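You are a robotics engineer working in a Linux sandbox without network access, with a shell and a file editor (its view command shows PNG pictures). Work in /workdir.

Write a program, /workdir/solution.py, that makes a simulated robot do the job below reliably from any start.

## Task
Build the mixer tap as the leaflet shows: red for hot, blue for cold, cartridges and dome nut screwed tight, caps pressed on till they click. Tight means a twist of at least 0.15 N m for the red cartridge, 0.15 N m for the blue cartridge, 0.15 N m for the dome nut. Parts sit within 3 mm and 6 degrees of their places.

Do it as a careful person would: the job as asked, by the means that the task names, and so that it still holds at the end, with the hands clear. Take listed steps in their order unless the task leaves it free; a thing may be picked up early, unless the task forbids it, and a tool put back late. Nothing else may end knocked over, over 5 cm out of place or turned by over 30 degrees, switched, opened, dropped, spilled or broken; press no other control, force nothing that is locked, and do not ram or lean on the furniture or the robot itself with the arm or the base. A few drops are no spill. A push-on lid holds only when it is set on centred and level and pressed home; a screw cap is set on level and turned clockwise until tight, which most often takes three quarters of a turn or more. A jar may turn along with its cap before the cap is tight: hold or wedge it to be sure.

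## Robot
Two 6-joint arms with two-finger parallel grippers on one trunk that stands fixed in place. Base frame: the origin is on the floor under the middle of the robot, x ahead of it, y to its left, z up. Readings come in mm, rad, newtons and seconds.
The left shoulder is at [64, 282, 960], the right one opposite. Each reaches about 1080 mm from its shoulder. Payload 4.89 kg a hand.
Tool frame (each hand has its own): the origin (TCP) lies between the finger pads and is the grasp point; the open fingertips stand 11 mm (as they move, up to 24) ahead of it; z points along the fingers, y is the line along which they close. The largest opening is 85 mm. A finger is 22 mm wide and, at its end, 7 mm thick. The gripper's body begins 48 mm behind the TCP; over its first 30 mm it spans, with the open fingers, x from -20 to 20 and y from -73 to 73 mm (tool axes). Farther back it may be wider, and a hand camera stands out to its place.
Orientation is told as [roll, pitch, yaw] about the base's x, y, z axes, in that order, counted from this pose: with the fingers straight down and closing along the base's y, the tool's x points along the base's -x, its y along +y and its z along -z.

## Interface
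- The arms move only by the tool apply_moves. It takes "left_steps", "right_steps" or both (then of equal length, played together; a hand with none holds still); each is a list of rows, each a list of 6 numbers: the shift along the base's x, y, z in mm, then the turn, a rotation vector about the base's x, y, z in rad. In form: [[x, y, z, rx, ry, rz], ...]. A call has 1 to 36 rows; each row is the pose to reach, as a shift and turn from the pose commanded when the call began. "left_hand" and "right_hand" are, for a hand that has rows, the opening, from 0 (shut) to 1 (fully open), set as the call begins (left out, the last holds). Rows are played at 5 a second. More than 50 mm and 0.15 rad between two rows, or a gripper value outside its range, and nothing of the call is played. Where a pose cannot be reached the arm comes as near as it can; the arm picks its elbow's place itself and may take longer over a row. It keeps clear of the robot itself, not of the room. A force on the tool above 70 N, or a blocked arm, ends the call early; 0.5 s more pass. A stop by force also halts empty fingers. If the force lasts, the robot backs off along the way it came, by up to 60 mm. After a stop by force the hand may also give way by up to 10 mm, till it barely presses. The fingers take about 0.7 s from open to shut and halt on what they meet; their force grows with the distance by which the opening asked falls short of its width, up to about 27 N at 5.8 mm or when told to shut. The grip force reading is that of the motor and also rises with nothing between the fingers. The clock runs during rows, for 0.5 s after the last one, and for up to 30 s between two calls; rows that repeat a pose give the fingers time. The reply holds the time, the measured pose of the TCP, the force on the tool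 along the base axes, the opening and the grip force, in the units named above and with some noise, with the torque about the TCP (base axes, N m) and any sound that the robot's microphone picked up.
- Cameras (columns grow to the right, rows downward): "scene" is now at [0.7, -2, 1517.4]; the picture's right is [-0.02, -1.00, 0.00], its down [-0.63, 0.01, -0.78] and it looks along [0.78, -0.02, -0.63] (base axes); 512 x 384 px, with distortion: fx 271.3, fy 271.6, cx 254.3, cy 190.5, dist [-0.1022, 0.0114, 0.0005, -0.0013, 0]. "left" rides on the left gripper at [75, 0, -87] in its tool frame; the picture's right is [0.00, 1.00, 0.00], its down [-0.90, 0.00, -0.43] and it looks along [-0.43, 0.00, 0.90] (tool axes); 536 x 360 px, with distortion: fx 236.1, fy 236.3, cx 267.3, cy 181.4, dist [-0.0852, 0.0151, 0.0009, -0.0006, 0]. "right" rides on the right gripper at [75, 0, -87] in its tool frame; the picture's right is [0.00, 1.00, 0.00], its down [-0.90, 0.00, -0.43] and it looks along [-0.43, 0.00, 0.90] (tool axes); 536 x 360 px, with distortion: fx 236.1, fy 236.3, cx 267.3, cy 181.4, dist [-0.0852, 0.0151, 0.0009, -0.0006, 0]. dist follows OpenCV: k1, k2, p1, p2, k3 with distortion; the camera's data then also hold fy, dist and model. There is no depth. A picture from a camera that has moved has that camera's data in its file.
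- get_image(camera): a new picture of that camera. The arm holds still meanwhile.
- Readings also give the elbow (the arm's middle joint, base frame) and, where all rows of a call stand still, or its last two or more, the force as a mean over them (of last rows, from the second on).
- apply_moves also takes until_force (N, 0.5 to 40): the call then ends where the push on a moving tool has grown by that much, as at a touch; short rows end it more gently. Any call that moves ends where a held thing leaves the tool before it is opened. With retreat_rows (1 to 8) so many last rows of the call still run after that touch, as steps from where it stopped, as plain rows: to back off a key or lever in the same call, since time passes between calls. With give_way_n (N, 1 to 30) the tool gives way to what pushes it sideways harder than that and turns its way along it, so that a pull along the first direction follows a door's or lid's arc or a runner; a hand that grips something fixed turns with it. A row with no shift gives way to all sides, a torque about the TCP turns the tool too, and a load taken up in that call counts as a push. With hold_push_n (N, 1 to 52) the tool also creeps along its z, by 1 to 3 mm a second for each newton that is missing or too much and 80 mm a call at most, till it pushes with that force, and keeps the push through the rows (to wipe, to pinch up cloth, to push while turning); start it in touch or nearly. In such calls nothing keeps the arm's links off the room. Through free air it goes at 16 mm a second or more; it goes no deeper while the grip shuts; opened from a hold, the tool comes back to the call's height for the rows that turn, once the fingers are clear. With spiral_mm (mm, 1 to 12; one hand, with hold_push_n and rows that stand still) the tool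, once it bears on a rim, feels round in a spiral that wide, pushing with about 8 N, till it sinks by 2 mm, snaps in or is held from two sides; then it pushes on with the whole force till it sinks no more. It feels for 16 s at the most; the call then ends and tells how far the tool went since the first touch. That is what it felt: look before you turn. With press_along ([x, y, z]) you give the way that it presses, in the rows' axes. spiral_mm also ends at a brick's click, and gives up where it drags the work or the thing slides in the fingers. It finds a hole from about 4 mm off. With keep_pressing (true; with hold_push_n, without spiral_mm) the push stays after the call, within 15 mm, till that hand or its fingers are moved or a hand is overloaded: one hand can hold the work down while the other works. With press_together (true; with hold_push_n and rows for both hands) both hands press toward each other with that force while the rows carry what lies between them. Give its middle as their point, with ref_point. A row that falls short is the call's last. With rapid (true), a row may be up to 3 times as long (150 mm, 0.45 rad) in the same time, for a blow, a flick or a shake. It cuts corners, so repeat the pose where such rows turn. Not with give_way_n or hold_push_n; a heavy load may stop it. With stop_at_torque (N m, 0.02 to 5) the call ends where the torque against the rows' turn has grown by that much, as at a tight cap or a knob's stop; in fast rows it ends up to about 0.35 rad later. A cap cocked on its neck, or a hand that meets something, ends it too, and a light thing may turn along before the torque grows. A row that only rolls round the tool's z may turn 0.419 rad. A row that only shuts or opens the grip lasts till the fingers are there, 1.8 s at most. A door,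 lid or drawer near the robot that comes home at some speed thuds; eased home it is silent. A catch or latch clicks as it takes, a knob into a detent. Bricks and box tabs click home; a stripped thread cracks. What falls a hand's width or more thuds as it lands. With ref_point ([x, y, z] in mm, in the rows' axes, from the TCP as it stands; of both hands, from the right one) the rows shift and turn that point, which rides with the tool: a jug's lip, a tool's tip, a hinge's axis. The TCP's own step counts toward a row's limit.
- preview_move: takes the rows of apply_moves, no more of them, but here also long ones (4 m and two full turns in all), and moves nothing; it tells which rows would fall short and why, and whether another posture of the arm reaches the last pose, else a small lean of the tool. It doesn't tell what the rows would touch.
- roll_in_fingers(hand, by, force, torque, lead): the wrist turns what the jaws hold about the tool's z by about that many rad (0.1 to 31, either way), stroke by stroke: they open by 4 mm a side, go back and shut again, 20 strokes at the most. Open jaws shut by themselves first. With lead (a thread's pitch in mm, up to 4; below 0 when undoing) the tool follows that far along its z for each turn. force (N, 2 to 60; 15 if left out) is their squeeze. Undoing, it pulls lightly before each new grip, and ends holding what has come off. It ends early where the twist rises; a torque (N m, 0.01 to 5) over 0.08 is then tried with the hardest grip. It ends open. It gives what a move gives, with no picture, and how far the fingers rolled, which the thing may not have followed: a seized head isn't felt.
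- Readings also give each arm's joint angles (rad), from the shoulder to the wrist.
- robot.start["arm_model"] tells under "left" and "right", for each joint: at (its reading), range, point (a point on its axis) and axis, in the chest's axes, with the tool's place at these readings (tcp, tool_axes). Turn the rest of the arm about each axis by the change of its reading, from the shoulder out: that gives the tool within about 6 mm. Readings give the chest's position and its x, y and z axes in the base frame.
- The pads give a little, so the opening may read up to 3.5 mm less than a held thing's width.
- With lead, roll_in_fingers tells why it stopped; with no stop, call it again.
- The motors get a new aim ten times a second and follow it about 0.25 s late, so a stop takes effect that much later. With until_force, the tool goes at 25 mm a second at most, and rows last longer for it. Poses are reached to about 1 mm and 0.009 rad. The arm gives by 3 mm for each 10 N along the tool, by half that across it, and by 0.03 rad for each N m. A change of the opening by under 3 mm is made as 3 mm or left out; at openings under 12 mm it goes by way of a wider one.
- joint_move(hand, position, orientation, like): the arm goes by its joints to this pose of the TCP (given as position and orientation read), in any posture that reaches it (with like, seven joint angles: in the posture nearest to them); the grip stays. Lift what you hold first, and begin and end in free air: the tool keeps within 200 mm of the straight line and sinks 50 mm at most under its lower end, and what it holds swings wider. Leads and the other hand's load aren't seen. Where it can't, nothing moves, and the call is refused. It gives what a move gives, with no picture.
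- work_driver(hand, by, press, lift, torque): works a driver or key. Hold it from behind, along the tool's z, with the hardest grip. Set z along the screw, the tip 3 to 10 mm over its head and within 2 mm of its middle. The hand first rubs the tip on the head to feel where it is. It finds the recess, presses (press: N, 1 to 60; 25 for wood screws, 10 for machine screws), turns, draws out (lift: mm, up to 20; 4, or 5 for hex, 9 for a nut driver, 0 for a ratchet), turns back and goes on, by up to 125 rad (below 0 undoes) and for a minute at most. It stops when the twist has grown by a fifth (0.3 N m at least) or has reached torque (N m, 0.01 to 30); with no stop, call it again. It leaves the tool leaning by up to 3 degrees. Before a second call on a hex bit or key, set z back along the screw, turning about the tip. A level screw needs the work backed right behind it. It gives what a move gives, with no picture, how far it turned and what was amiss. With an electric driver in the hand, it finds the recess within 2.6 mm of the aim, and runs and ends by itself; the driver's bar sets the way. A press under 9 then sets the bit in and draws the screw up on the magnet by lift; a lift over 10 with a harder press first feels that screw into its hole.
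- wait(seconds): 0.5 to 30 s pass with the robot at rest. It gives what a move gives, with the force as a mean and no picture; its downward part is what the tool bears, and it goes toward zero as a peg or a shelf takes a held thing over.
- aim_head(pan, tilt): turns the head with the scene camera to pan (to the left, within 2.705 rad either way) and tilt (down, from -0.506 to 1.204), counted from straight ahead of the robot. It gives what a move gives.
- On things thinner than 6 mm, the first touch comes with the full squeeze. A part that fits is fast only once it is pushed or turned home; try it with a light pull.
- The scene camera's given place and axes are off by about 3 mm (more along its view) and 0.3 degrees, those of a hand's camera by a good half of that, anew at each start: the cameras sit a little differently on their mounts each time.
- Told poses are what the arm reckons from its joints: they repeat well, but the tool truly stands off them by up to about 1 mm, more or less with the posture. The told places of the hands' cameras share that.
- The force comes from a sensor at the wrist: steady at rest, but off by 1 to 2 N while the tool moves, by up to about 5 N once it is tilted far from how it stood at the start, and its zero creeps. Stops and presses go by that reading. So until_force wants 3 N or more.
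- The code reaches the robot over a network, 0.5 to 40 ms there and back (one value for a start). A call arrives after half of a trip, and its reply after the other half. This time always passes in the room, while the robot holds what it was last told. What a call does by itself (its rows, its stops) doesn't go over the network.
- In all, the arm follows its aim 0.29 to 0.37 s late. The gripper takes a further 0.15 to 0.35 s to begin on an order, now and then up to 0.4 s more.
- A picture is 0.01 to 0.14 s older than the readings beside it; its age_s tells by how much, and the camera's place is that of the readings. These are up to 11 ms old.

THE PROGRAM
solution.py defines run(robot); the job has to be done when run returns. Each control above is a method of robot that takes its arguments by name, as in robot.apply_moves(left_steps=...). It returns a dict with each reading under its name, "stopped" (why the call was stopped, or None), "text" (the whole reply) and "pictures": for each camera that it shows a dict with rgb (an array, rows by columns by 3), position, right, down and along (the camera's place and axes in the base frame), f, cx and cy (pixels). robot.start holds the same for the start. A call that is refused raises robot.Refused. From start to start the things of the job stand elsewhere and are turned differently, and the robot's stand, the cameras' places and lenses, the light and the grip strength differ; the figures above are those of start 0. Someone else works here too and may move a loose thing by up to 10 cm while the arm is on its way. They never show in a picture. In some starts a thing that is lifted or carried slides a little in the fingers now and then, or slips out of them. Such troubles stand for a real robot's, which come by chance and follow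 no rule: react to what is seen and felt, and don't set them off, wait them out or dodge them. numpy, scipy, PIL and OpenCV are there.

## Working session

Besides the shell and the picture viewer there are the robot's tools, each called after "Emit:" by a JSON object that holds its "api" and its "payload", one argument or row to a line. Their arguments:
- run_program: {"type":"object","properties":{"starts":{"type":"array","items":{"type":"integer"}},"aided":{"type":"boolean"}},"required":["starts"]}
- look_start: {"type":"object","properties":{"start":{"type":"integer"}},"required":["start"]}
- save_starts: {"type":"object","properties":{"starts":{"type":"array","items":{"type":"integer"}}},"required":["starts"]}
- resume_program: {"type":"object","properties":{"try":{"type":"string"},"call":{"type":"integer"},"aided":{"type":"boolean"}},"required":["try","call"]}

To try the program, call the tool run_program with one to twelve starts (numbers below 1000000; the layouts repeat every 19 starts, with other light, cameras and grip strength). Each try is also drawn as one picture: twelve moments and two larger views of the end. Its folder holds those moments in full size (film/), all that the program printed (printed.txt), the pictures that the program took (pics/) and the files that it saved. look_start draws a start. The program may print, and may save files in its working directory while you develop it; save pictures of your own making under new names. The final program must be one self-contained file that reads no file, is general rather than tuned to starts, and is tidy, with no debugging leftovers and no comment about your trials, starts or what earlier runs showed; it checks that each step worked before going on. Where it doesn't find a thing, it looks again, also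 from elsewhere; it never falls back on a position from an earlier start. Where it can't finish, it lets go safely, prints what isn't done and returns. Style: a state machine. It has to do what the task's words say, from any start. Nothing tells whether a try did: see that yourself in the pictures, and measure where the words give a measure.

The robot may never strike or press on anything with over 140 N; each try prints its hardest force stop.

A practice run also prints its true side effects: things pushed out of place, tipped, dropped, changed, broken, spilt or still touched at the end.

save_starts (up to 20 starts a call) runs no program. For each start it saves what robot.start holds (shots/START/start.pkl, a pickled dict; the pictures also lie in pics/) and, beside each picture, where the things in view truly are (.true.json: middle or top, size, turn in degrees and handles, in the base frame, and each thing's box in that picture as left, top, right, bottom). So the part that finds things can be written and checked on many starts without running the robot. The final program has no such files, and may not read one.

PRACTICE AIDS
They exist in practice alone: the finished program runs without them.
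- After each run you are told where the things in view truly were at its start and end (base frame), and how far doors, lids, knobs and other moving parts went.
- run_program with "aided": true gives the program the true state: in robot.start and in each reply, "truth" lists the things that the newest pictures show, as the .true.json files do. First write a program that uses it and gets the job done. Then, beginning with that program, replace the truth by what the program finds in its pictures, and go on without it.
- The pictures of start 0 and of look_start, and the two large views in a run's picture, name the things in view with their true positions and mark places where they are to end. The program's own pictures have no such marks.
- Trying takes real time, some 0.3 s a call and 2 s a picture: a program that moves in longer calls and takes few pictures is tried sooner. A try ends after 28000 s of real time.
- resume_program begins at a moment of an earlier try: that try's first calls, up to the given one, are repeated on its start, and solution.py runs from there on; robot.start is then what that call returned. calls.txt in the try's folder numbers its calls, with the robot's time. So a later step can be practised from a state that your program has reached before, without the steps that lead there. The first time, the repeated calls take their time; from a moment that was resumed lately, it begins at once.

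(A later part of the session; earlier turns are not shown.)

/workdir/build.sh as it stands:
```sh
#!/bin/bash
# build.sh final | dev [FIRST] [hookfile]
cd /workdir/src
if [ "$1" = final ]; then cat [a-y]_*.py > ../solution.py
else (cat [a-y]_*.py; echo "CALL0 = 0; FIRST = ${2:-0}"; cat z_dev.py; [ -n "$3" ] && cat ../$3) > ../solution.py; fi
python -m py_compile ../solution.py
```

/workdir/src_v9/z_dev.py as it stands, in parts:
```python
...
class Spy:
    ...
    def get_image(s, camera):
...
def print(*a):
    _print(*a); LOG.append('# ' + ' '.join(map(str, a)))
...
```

View /tmp/v.png

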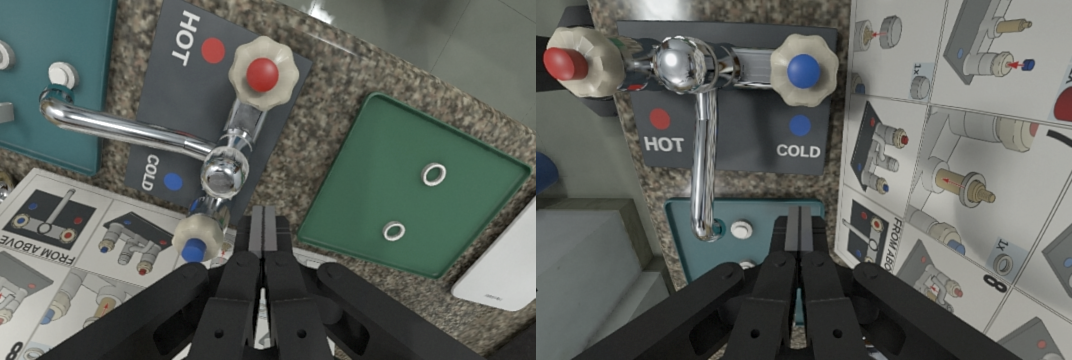

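Emit:
{"api": "run_program", "payload": {
  "starts": [135],
  "aided": true
}}

```text
start 135: the program ran to its end; ended at 197 s after 104 calls; force stops 0; side effects: none; picture: runs/044_start135/film.png
truly, at the start (base frame, mm): mixer body middle [676.0, -74.0, 912.0], turned -175.0 degrees; rubber seal middle [616.0, -236.0, 868.0], turned 179.0 degrees; chrome cover middle [637.0, 281.0, 878.0], turned -180.0 degrees; tap handle middle [727.0, 282.0, 875.0], turned -180.0 degrees; glide ring middle [675.0, -243.0, 874.0], turned 179.0 degrees; rubber seal middle [614.0, -291.0, 868.0], turned 179.0 degrees; chrome cover middle [638.0, 121.0, 878.0], turned -180.0 degrees; tap handle middle [728.0, 122.0, 875.0], turned -180.0 degrees; glide ring middle [674.0, -313.0, 874.0], turned 179.0 degrees; swivel spout middle [733.0, -343.0, 899.0], turned 179.0 degrees; red cartridge middle [727.0, 202.0, 897.0], turned -180.0 degrees; red handle cap middle [611.0, -406.0, 870.0], turned 179.0 degrees; blue cartridge middle [637.0, 201.0, 897.0], turned -180.0 degrees; blue handle cap middle [613.0, -351.0, 870.0], turned 179.0 degrees; dome nut middle [672.0, -383.0, 875.0], turned 179.0 degrees; green tray middle [682.0, 201.0, 866.0], turned -90.0 degrees
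truly, at the end (base frame, mm): mixer body middle [676.0, -74.0, 912.0], turned -175.0 degrees; rubber seal middle [753.0, -103.0, 898.0], turned -164.0 degrees; chrome cover middle [637.0, 281.0, 878.0], turned -180.0 degrees; tap handle middle [727.0, 282.0, 875.0], turned -180.0 degrees; glide ring middle [675.0, -243.0, 874.0], turned 179.0 degrees; rubber seal middle [604.0, -114.0, 898.0], turned -164.0 degrees; chrome cover middle [638.0, 121.0, 878.0], turned -180.0 degrees; tap handle middle [728.0, 122.0, 875.0], turned -180.0 degrees; glide ring middle [674.0, -313.0, 874.0], turned 179.0 degrees; swivel spout middle [733.0, -343.0, 899.0], turned 179.0 degrees; red cartridge middle [727.0, 202.0, 897.0], turned -180.0 degrees; red handle cap middle [611.0, -406.0, 870.0], turned 179.0 degrees; blue cartridge middle [637.0, 201.0, 897.0], turned -180.0 degrees; blue handle cap middle [613.0, -351.0, 870.0], turned 179.0 degrees; dome nut middle [672.0, -383.0, 875.0], turned 179.0 degrees; teal tray middle [678.0, -323.0, 881.0], turned -91.0 degrees
truly, parts that move: kitchen scale tare button slides from 0 (shut) to 2 (open) mm: -0 at the start, -0 to -0 on the way, -0 at the end
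Step 2, rubber seal: the fingers did not get it
```

```bash
cd /workdir; cp final_v3.py solution.py; grep -n "== approach 1" -A22 runs/044_start135/log.txt | cut -c1-330 | head -60; sed -n 72,100p runs/043_start135/calls.txt; ls runs/043_start135/pics | sed -n 1,60p | grep png | tr '\n' ' '
```

```text
92:== approach 1 rubber seal
93-68 t134.8 r 6r [-90.2, -156.1, -0.0, 0.0, 0.0, -0.4] {'right_hand': 0.41} > [613.0, -292.8, 1012.7] [0.0, 0.0, 0.0] F[0.8, 0.3, 0.9] T[-0.07, 0.12, -0.01] w34.8  
94-69 pic #20 rubber seal [614.0, -291.0, 868.0] yaw 179.0 tilt 0 rel [ -1.    1.8 144.7]
95-70 t137.5 r 2r [1.5, 2.1, -0.0, -0.0, -0.0, 0.0]  > [614.4, -290.4, 1012.6] [-0.002, 0.002, 0.002] F[1.0, 0.1, 0.7] T[-0.03, 0.16, -0.01] w34.8  
96-71 t142.7 r 23r [0.1, -0.0, -105.0, 0.0, -0.0, -0.0] {'until_force': 6} > [614.9, -290.4, 907.8] [0.0, 0.002, 0.0] F[1.3, -0.2, 0.3] T[0.01, 0.19, 0.0] w34.8  
97-72 pic #21 rubber seal [614.0, -291.0, 868.0] yaw 179.0 tilt 0 rel [ 0.8 -0.6 39.8]
98-73 t143.9 r 2r [-0.8, 0.0, -2.8, -0.0, 0.0, 0.0]  > [613.8, -290.3, 904.9] [0.0, 0.002, 0.0] F[0.4, -1.0, 0.4] T[0.14, 0.07, 0.0] w34.8  
99-   right yaw 0.00 tilt 0 foot [ 614.1 -290.4    4. ] 0.48
100-== grip 1 rubber seal
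101-74 t145.5 r 5r [0.1, -0.0, -14.7, 0.0, -0.0, -0.0] {'until_force': 6} > [613.6, -290.5, 890.7] [0.0, 0.002, 0.0] F[0.6, 0.2, -0.1] T[-0.04, 0.08, -0.01] w34.8  
102-75 t146.7 r 1r [0.0, 0.0, 0.0, 0.0, 0.0, 0.0] {'right_hand': 0.19} > [614.4, -290.6, 890.8] [-0.002, 0.002, 0.0] F[0.6, -0.3, 1.3] T[0.04, 0.12, -0.01] w14.3  
103-76 t147.9 r 1r [0.0, 0.0, 0.0, 0.0, 0.0, 0.0] {'right_hand': 0.41} > [614.3, -290.6, 890.7] [-0.002, 0.002, 0.0] F[0.9, -0.1, 0.4] T[0.01, 0.13, 0.0] w35.6  
104-77 t150.1 r 8r [0.3, -0.1, 122.4, -0.0, 0.0, 0.0]  > [614.6, -290.7, 1012.6] [-0.002, 0.002, 0.0] F[1.0, 0.0, -0.2] T[-0.02, 0.13, -0.01] w35.6  
105-# Step 2, rubber seal: the fingers did not get it
106-== choose 1 rubber seal
107-== sight 1 rubber seal
108-78 t151.9 r 5r [9.9, 156.1, 0.0, 0.0, -0.0, -0.5]  > [623.9, -134.6, 1012.8] [0.002, 0.0, -0.452] F[0.6, -0.4, 0.0] T[0.04, 0.08, -0.01] w35.6  
109-79 pic #22 rubber seal [753.0, -103.0, 898.0] yaw -164.0 tilt 0 rel [-102.3   84.6  115. ]
110:== approach 1 rubber seal
111-80 t153.6 r 5r [-10.1, -155.9, -0.0, -0.0, 0.0, 0.5] {'right_hand': 0.41} > [614.1, -290.5, 1012.3] [-0.003, -0.003, -0.004] F[0.5, 0.9, 0.3] T[-0.13, 0.08, -0.01] w35.6  
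112-81 pic #23 rubber seal [615.0, -290.0, 868.0] yaw 179.0 tilt 0 rel [ -0.5   0.9 144.3]
113-82 t156.3 r 2r [0.8, 0.6, 0.1, 0.0, 0.0, 0.0]  > [615.1, -289.2, 1012.3] [-0.003, -0.001, -0.004] F[0.3, 0.2, -0.4] T[-0.04, 0.05, -0.01] w35.6  
114-83 t161.5 r 23r [-0.0, -0.1, -105.0, 0.0, 0.0, 0.0] {'until_force': 6} > [615.1, -289.5, 907.7] [-0.003, -0.001, -0.004] F[0.7, -0.6, 0.4] T[0.06, 0.1, -0.01] w35.6  
115-84 pic #24 rubber seal [615.0, -290.0, 868.0] yaw 179.0 tilt 0 rel [ 0.1 -0.4 39.7]
116-85 t162.7 r 2r [-0.2, 0.4, -2.9, -0.0, -0.0, -0.0]  > [615.2, -289.5, 904.6] [-0.003, -0.001, -0.004] F[1.4, -1.0, 0.7] T[0.13, 0.19, 0.01] w35.6  
117-   right yaw 0.00 tilt 0 foot [ 614.7 -289.5    4. ] 0.49
118-== grip 1 rubber seal
119-86 t164.3 r 5r [-0.1, 0.0, -14.6, 0.0, 0.0, 0.0] {'until_force': 6} > [614.3, -289.7, 889.8] [0.005, -0.002, 0.005] F[0.6, -0.1, 0.6] T[0.0, 0.08, -0.01] w35.6  
120-87 t165.5 r 1r [0.0, 0.0, 0.0, 0.0, 0.0, 0.0] {'right_hand': 0.19} > [614.2, -289.7, 890.0] [0.005, -0.002, 0.005] F[0.7, -0.3, 1.2] T[-0.01, 0.08, -0.01] w17.7  
121-88 t167.1 r 5r [0.1, 0.0, 12.1, -0.0, 0.0, -0.0] {'until_force': 8} > [614.9, -289.6, 902.0] [0.005, -0.002, 0.005] F[0.5, 0.1, -0.3] T[-0.03, 0.07, -0.02] w17.7  
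122-== carry 1 rubber seal
123-89 t169.1 r 7r [0.2, -0.1, 110.5, 0.0, -0.0, 0.0]  > [615.1, -289.6, 1012.9] [0.005, -0.002, 0.005] F[0.4, -0.2, 0.6] T[0.03, 0.06, -0.02] w17.7  
124-90 t170.9 r 6r [-11.0, 175.1, -0.0, -0.0, 0.0, 0.3]  > [603.8, -114.3, 1013.0] [0.0, 0.002, 0.353] F[0.9, -0.6, 0.5] T[0.07, 0.11, -0.01] w17.7  
125-91 t173.2 r 8r [20.0, -0.0, -0.1, -0.0, -0.0, -0.8]  > [624.2, -114.8, 1012.3] [-0.002, 0.002, -0.45] F[0.5, -0.2, 0.0] T[0.01, 0.09, -0.02] w17.7  
126-92 pic #25 rubber seal [624.0, -115.0, 990.0] yaw 152.0 tilt 1 rel [ 0.  -0.2 22.3]
127-== lower 1 rubber seal
128-93 t175.4 r 8r [-19.9, -0.2, 0.1, 0.0, -0.0, 0.8]  > [604.1, -114.7, 1012.7] [0.0, 0.0, 0.346] F[1.3, 0.1, 0.2] T[-0.02, 0.18, -0.01] w17.7  
129-94 t179.0 r 15r [-0.0, -0.0, -66.7, -0.0, 0.0, 0.0] {'until_force': 5} > [603.8, -114.6, 946.1] [0.0, 0.0, 0.346] F[0.3, -0.3, 0.6] T[0.03, 0.05, 0.0] w17.7  
130-95 t181.9 r 15r [0.0, 0.0, -19.5, -0.0, 0.0, 0.0] {'until_force': 5} > [603.6, -114.9, 933.9] [0.0, 0.0, 0.346] F[1.3, -0.5, 1.1] T[0.06, 0.17, 0.0] w17.7 stopped in row 12 (right hand): the force on the tool changed by as much as was asked; the 
131-== seat 1 rubber seal
132-   [-0.5 -0.2  0.4]
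72 144.2 s get_image
73 145.5 s apply_moves
74 147.1 s apply_moves
75 148.3 s apply_moves
76 149.2 s apply_moves
77 150.4 s apply_moves
78 152.4 s apply_moves
79 156.2 s apply_moves
80 156.2 s get_image
81 160.4 s apply_moves
82 160.5 s get_image
83 164.7 s apply_moves
84 164.7 s get_image
85 187.1 s apply_moves
86 190.5 s apply_moves
87 192.1 s apply_moves
88 192.1 s get_image
89 193.5 s apply_moves
90 195.9 s apply_moves
91 197.5 s apply_moves
92 197.5 s get_image
93 198.9 s apply_moves
94 201.3 s apply_moves
95 202.9 s apply_moves
96 202.9 s get_image
97 204.3 s apply_moves
98 206.7 s apply_moves
99 208.3 s apply_moves
100 208.3 s get_image
000_left.png 000_right.png 000_scene.png 004_scene.png 007_left.png 009_left.png 012_left.png 014_left.png 017_left.png 027_right.png 030_right.png 032_right.png 035_right.png 037_right.png 046_right.png 050_left.png 053_left.png 055_left.png 059_left.png 067_left.png 076_left.png 082_left.png 086_right.png 088_right.png 092_right.png 101_right.png 103_right.png 106_right.png 111_right.png 116_right.png 
```

```bash
cd /workdir; cat > solution.py <<'EOF'
def run(robot):
    def show(tag, r):
        print(tag, r['t'], r['right_position'], 'w', r['right_grip_width'], 'gf', r['right_grip_force'], r['right_ft_force'], r['stopped'], [(t['centre'], t['tilt']) for t in r.get('truth') or [] if t['name'] == 'rubber seal'])
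    show('start', robot.start)
    Z = [[0] * 6]
    show('close', robot.apply_moves(right_steps=Z, right_hand=16 / 85))
    show('lift', robot.apply_moves(right_steps=[[0, 0, z, 0, 0, 0] for z in (3, 6, 9, 12, 12)], until_force=8))
    show('still', robot.apply_moves(right_steps=Z * 3))
    show('pic', robot.get_image(camera='right') | {k: robot.start[k] for k in ()} if False else robot.apply_moves(right_steps=Z))
    r = robot.get_image(camera='right'); print([(t['centre'], t['tilt']) for t in r.get('truth') or [] if t['name'] == 'rubber seal'])
EOF
```

```text
(no output)
```

Emit:
{"api": "resume_program", "payload": {
  "try": "043_start135",
  "call": 74,
  "aided": true
}}

```text
start 135: the program ran to its end; ended at 151 s after 5 calls; force stops 0; side effects: none; picture: runs/045_start135/film.png
truly, at the start (base frame, mm): mixer body middle [676.0, -74.0, 912.0], turned -175.0 degrees; rubber seal middle [616.0, -236.0, 868.0], turned 179.0 degrees; chrome cover middle [637.0, 281.0, 878.0], turned -180.0 degrees; tap handle middle [727.0, 282.0, 875.0], turned -180.0 degrees; glide ring middle [675.0, -243.0, 874.0], turned 179.0 degrees; rubber seal middle [614.0, -291.0, 868.0], turned 179.0 degrees; chrome cover middle [638.0, 121.0, 878.0], turned -180.0 degrees; tap handle middle [728.0, 122.0, 875.0], turned -180.0 degrees; glide ring middle [674.0, -313.0, 874.0], turned 179.0 degrees; swivel spout middle [733.0, -343.0, 899.0], turned 179.0 degrees; red cartridge middle [727.0, 202.0, 897.0], turned -180.0 degrees; red handle cap middle [611.0, -406.0, 870.0], turned 179.0 degrees; blue cartridge middle [637.0, 201.0, 897.0], turned -180.0 degrees; blue handle cap middle [613.0, -351.0, 870.0], turned 179.0 degrees; dome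 nut middle [672.0, -383.0, 875.0], turned 179.0 degrees; green tray middle [682.0, 201.0, 866.0], turned -90.0 degrees
truly, at the end (base frame, mm): mixer body middle [676.0, -74.0, 912.0], turned -175.0 degrees; rubber seal middle [753.0, -104.0, 898.0], turned -163.0 degrees; chrome cover middle [637.0, 281.0, 878.0], turned -180.0 degrees; tap handle middle [727.0, 282.0, 875.0], turned -180.0 degrees; glide ring middle [675.0, -243.0, 874.0], turned 179.0 degrees; rubber seal middle [614.0, -291.0, 868.0], turned 178.0 degrees; chrome cover middle [638.0, 121.0, 878.0], turned -180.0 degrees; tap handle middle [728.0, 122.0, 875.0], turned -180.0 degrees; glide ring middle [674.0, -313.0, 874.0], turned 179.0 degrees; swivel spout middle [733.0, -343.0, 899.0], turned 179.0 degrees; red cartridge middle [727.0, 202.0, 897.0], turned -180.0 degrees; red handle cap middle [611.0, -406.0, 870.0], turned 179.0 degrees; blue cartridge middle [637.0, 201.0, 897.0], turned -180.0 degrees; blue handle cap middle [613.0, -351.0, 870.0], turned 179.0 degrees; dome nut middle [672.0, -383.0, 875.0], turned 179.0 degrees; teal tray middle [678.0, -323.0, 881.0], turned -91.0 degrees
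truly, parts that move: kitchen scale tare button slides from 0 (shut) to 2 (open) mm: -0 at the start, -0 to -0 on the way, -0 at the end
start 147.1 [614.8, -290.8, 890.1] w 34.8 gf 0.0 [0.7, -0.1, 0.5] None [([753.0, -104.0, 898.0], 0), ([614.0, -291.0, 868.0], 0)]
close 148.3 [614.8, -290.9, 890.2] w 14.8 gf 29.7 [0.7, -0.3, 1.0] None [([753.0, -104.0, 898.0], 0), ([614.0, -290.0, 869.0], 4)]
lift 149.2 [614.9, -290.9, 897.5] w 17.7 gf 1.7 [0.9, -0.2, 0.6] stopped in row 3 (right hand): the held thing left the tool; the commanded pose is now the measured one [([753.0, -104.0, 898.0], 0), ([614.0, -291.0, 868.0], 0)]
still 150.4 [614.8, -290.9, 897.3] w 16.4 gf 0.1 [1.2, -0.2, 0.4] None [([753.0, -104.0, 898.0], 0), ([614.0, -291.0, 868.0], 0)]
pic 151.2 [614.8, -290.9, 897.3] w 16.4 gf 0.0 [1.0, -0.4, 0.4] None [([753.0, -104.0, 898.0], 0), ([614.0, -291.0, 868.0], 0)]
[([753.0, -104.0, 898.0], 0), ([614.0, -291.0, 868.0], 0)]
```

```bash
cd /workdir; cat > solution.py <<'EOF'
def run(robot):
    def show(tag, r):
        print(tag, r['t'], r['right_position'], 'w', r['right_grip_width'], 'gf', r['right_grip_force'], (r['stopped'] or '')[:70]); return r
    Z = [[0] * 6]
    r = robot.start
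    def trial(name, seq):
        nonlocal r
        print('--', name)
        for rows, w in seq:
            show('close', robot.apply_moves(right_steps=Z * rows, **({} if w is None else dict(right_hand=w / 85))))
        r = show('lift', robot.apply_moves(right_steps=[[0, 0, z, 0, 0, 0] for z in (3, 6, 9, 12, 12)], until_force=8))
        p = robot.get_image(camera='right'); print([(t['centre'], t['tilt']) for t in p.get('truth') or [] if t['name'] == 'rubber seal' and t['centre'][1] < -200])
        dz = 890.1 - r['right_position'][2]
        robot.apply_moves(right_steps=[[0, 0, dz * k, 0, 0, 0] for k in (0.3, 0.6, 1, 1)])
        robot.apply_moves(right_steps=Z * 4, right_hand=35 / 85)
    for k in range(2):
        trial('pause', [(1, 16), (5, None)])
        trial('two', [(1, 22), (1, 16)])
        trial('plain', [(1, 16)])
        trial('long', [(8, 16)])
EOF
```

```text
(no output)
```

Emit:
{"api": "resume_program", "payload": {
  "try": "043_start135",
  "call": 74,
  "aided": true
}}

```text
start 135: the program ran to its end; ended at 208 s after 44 calls; force stops 0; side effects: none; picture: runs/046_start135/film.png
truly, at the start (base frame, mm): mixer body middle [676.0, -74.0, 912.0], turned -175.0 degrees; rubber seal middle [616.0, -236.0, 868.0], turned 179.0 degrees; chrome cover middle [637.0, 281.0, 878.0], turned -180.0 degrees; tap handle middle [727.0, 282.0, 875.0], turned -180.0 degrees; glide ring middle [675.0, -243.0, 874.0], turned 179.0 degrees; rubber seal middle [614.0, -291.0, 868.0], turned 179.0 degrees; chrome cover middle [638.0, 121.0, 878.0], turned -180.0 degrees; tap handle middle [728.0, 122.0, 875.0], turned -180.0 degrees; glide ring middle [674.0, -313.0, 874.0], turned 179.0 degrees; swivel spout middle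 [733.0, -343.0, 899.0], turned 179.0 degrees; red cartridge middle [727.0, 202.0, 897.0], turned -180.0 degrees; red handle cap middle [611.0, -406.0, 870.0], turned 179.0 degrees; blue cartridge middle [637.0, 201.0, 897.0], turned -180.0 degrees; blue handle cap middle [613.0, -351.0, 870.0], turned 179.0 degrees; dome nut middle [672.0, -383.0, 875.0], turned 179.0 degrees; green tray middle [682.0, 201.0, 866.0], turned -90.0 degrees
truly, at the end (base frame, mm): mixer body middle [676.0, -74.0, 912.0], turned -175.0 degrees; chrome cover middle [637.0, 281.0, 878.0], turned -180.0 degrees; tap handle middle [727.0, 282.0, 875.0], turned -180.0 degrees; glide ring middle [675.0, -243.0, 874.0], turned 179.0 degrees; rubber seal middle [615.0, -294.0, 868.0], turned 160.0 degrees; chrome cover middle [638.0, 121.0, 878.0], turned -180.0 degrees; tap handle middle [728.0, 122.0, 875.0], turned -180.0 degrees; glide ring middle [674.0, -313.0, 874.0], turned 179.0 degrees; swivel spout middle [733.0, -343.0, 899.0], turned 179.0 degrees; red cartridge middle [727.0, 202.0, 897.0], turned -180.0 degrees; red handle cap middle [611.0, -406.0, 870.0], turned 179.0 degrees; blue cartridge middle [637.0, 201.0, 897.0], turned -180.0 degrees; blue handle cap middle [613.0, -351.0, 870.0], turned 179.0 degrees; dome nut middle [672.0, -383.0, 875.0], turned 179.0 degrees; teal tray middle [678.0, -323.0, 881.0], turned -91.0 degrees; teaspoon middle [895.0, -325.0, 867.0], turned 174.0 degrees
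-- pause
close 148.3 [614.8, -290.9, 890.2] w 14.8 gf 29.7 
close 149.1 [614.8, -290.9, 890.2] w 19.2 gf 0.1 stopped in row 3 (right hand): the held thing left the tool; the comma
lift 151.3 [615.0, -290.9, 902.2] w 16.4 gf 0.1 
[([614.0, -290.0, 868.0], 0)]
-- two
close 156.7 [614.5, -291.3, 890.4] w 21.6 gf 0.1 
close 157.9 [614.4, -291.3, 890.9] w 17.7 gf 5.9 
lift 159.5 [614.2, -291.0, 902.3] w 17.7 gf 5.6 
[([614.0, -291.0, 880.0], 0)]
-- plain
close 164.1 [614.2, -291.2, 889.9] w 17.2 gf 6.9 
lift 165.7 [614.4, -291.0, 902.0] w 17.2 gf 7.0 
[([614.0, -291.0, 880.0], 0)]
-- long
close 171.7 [614.5, -291.2, 890.2] w 17.7 gf 5.6 
lift 173.3 [614.6, -291.1, 902.0] w 17.7 gf 5.0 
[([614.0, -291.0, 880.0], 0)]
-- pause
close 179.0 [614.3, -291.1, 890.2] w 21.3 gf 1.7 stopped in row 1 (right hand): the held thing left the tool; the comma
close 180.6 [614.3, -291.1, 890.2] w 17.2 gf 7.0 
lift 182.2 [614.6, -291.2, 902.5] w 17.2 gf 6.6 
[([614.0, -291.0, 880.0], 0)]
-- two
close 186.6 [614.4, -291.1, 889.6] w 21.6 gf 0.0 
close 187.8 [614.4, -291.1, 889.7] w 17.7 gf 5.5 
lift 189.4 [614.5, -291.2, 901.8] w 17.7 gf 5.7 
[([614.0, -291.0, 880.0], 0)]
-- plain
close 193.8 [614.5, -291.1, 890.0] w 16.4 gf 15.8 
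lift 194.9 [614.6, -291.0, 899.8] w 16.1 gf 0.1 stopped in row 4 (right hand): the held thing left the tool; the comma
[([614.0, -291.0, 868.0], 0)]
-- long
close 201.7 [615.0, -291.1, 894.9] w 16.4 gf 0.3 
lift 203.3 [614.9, -291.0, 902.1] w 16.4 gf 0.0 
[([614.0, -291.0, 868.0], 0)]
```

```bash
cd /workdir; cat > solution.py <<'EOF'
import numpy as np, random
def run(robot):
    Z = [[0] * 6]; rnd = random.Random(1)
    r = robot.start; seal = np.array([614.0, -291.0])
    res = {}
    def move(to, **kw):
        nonlocal r
        d = np.array(to) - r['right_position']
        r = robot.apply_moves(right_steps=[[*map(float, d * k), 0, 0, 0] for k in (0.3, 0.6, 1, 1, 1)], **kw)
    def trial(name, seq):
        nonlocal r, seal
        move([*(seal + (0.5, 0.3) + [rnd.gauss(0, 0.5), rnd.gauss(0, 0.5)]), 890.2])
        log = []
        for w in seq:
            for rows in (1, 4, 4):
                r = robot.apply_moves(right_steps=Z * rows, right_hand=w / 85); log.append((r['right_grip_width'], r['right_grip_force']))
                if not r['stopped']: break
        r = robot.apply_moves(right_steps=[[0, 0, z, 0, 0, 0] for z in (3, 6, 9, 12, 12)], until_force=8)
        ok = not r['stopped'] and r['right_grip_force'] > 2
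        res.setdefault(name, []).append(int(ok)); print(name, ok, log, r['right_grip_width'], r['right_grip_force'])
        if ok: move([*r['right_position'][:2], 890.4])
        r = robot.apply_moves(right_steps=Z * 5, right_hand=35 / 85)
        move([*r['right_position'][:2], 905])
        p = robot.get_image(camera='right')
        seal = np.array([t['centre'][:2] for t in p['truth'] if t['name'] == 'rubber seal' and t['centre'][1] < -200][0])
    for k in range(14):
        trial('plain', [16])
        trial('two', [22, 16])
    print(res)
EOF
```

```text
(no output)
```

Emit:
{"api": "resume_program", "payload": {
  "try": "043_start135",
  "call": 74,
  "aided": true
}}

```text
start 135: the program ran to its end; ended at 457 s after 218 calls; force stops 0; side effects: none; picture: runs/047_start135/film.png
truly, at the start (base frame, mm): mixer body middle [676.0, -74.0, 912.0], turned -175.0 degrees; rubber seal middle [616.0, -236.0, 868.0], turned 179.0 degrees; chrome cover middle [637.0, 281.0, 878.0], turned -180.0 degrees; tap handle middle [727.0, 282.0, 875.0], turned -180.0 degrees; glide ring middle [675.0, -243.0, 874.0], turned 179.0 degrees; rubber seal middle [614.0, -291.0, 868.0], turned 179.0 degrees; chrome cover middle [638.0, 121.0, 878.0], turned -180.0 degrees; tap handle middle [728.0, 122.0, 875.0], turned -180.0 degrees; glide ring middle [674.0, -313.0, 874.0], turned 179.0 degrees; swivel spout middle [733.0, -343.0, 899.0], turned 179.0 degrees; red cartridge middle [727.0, 202.0, 897.0], turned -180.0 degrees; red handle cap middle [611.0, -406.0, 870.0], turned 179.0 degrees; blue cartridge middle [637.0, 201.0, 897.0], turned -180.0 degrees; blue handle cap middle [613.0, -351.0, 870.0], turned 179.0 degrees; dome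 nut middle [672.0, -383.0, 875.0], turned 179.0 degrees; green tray middle [682.0, 201.0, 866.0], turned -90.0 degrees
truly, at the end (base frame, mm): mixer body middle [676.0, -74.0, 912.0], turned -175.0 degrees; chrome cover middle [637.0, 281.0, 878.0], turned -180.0 degrees; tap handle middle [727.0, 282.0, 875.0], turned -180.0 degrees; glide ring middle [675.0, -243.0, 874.0], turned 179.0 degrees; rubber seal middle [616.0, -271.0, 868.0], turned 165.0 degrees; chrome cover middle [638.0, 121.0, 878.0], turned -180.0 degrees; tap handle middle [728.0, 122.0, 875.0], turned -180.0 degrees; glide ring middle [674.0, -313.0, 874.0], turned 179.0 degrees; swivel spout middle [733.0, -343.0, 899.0], turned 178.0 degrees; red cartridge middle [727.0, 202.0, 897.0], turned -180.0 degrees; red handle cap middle [611.0, -406.0, 870.0], turned 179.0 degrees; blue cartridge middle [637.0, 201.0, 897.0], turned -180.0 degrees; blue handle cap middle [613.0, -351.0, 870.0], turned 179.0 degrees; dome nut middle [672.0, -383.0, 875.0], turned 179.0 degrees; teal tray middle [678.0, -323.0, 881.0], turned -91.0 degrees; teaspoon middle [895.0, -325.0, 867.0], turned 174.0 degrees
plain True [(18.5, 0.2), (17.7, 6.2)] 17.7 6.0
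two True [(22.1, 0.0), (17.7, 4.9), (23.9, 1.6), (17.2, 6.5)] 17.2 6.9
plain True [(17.7, 5.5)] 17.7 5.7
two True [(22.1, 0.0), (18.7, 0.1), (17.2, 7.1)] 17.2 7.2
plain True [(17.7, 5.7)] 17.7 6.4
two True [(22.4, 0.1), (17.2, 6.9)] 17.2 6.5
plain True [(17.9, 6.1)] 17.9 6.3
two False [(22.4, 0.1), (16.4, 19.4), (18.5, 0.2)] 15.6 0.0
plain True [(16.9, 6.5)] 16.9 7.3
two True [(22.4, 0.0), (17.2, 5.0)] 17.2 5.2
plain True [(17.2, 4.2)] 17.2 3.7
two True [(22.1, 0.0), (21.6, 1.7), (17.2, 4.0)] 17.2 4.7
plain True [(26.0, 0.1), (16.9, 6.6)] 16.9 6.2
two True [(22.4, 0.1), (17.2, 5.1)] 17.2 5.2
plain True [(17.2, 4.3)] 17.2 4.5
two True [(22.1, 0.1), (26.0, 0.1), (17.2, 5.1)] 17.2 4.8
plain True [(16.9, 6.1)] 16.9 6.3
two True [(21.6, 0.0), (17.2, 5.2)] 17.2 5.1
plain True [(16.9, 5.9)] 16.9 6.1
two True [(21.6, 0.1), (17.2, 4.9)] 17.2 4.4
plain True [(16.9, 6.1)] 16.9 6.3
two True [(22.4, 0.1), (17.2, 5.2)] 17.2 5.2
plain True [(17.2, 4.5)] 17.2 4.6
two True [(22.1, 0.1), (24.7, 1.0), (17.2, 4.5)] 17.2 4.7
plain True [(18.7, 0.0), (17.7, 5.7)] 17.7 5.7
two True [(22.1, 0.0), (17.2, 6.6)] 17.2 6.6
plain True [(17.2, 5.6)] 17.2 5.3
two False [(22.1, 0.0), (14.0, 26.9)] 17.2 0.1
{'plain': [1, 1, 1, 1, 1, 1, 1, 1, 1, 1, 1, 1, 1, 1], 'two': [1, 1, 1, 0, 1, 1, 1, 1, 1, 1, 1, 1, 1, 0]}
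```

```bash
cd /workdir; ./build.sh final; cmp solution.py final_v3.py && echo same; grep -c "" solution.py; grep -n "print(" solution.py
```

```text
same
2201
1527:        print(f"Step {self.done + 1}, {self.kind.name}: {reason}")
2105:        print("The tap is built.")
2193:        print("Not done:", ", ".join(step.kind.name for step in LEAFLET[self.done:]))
```

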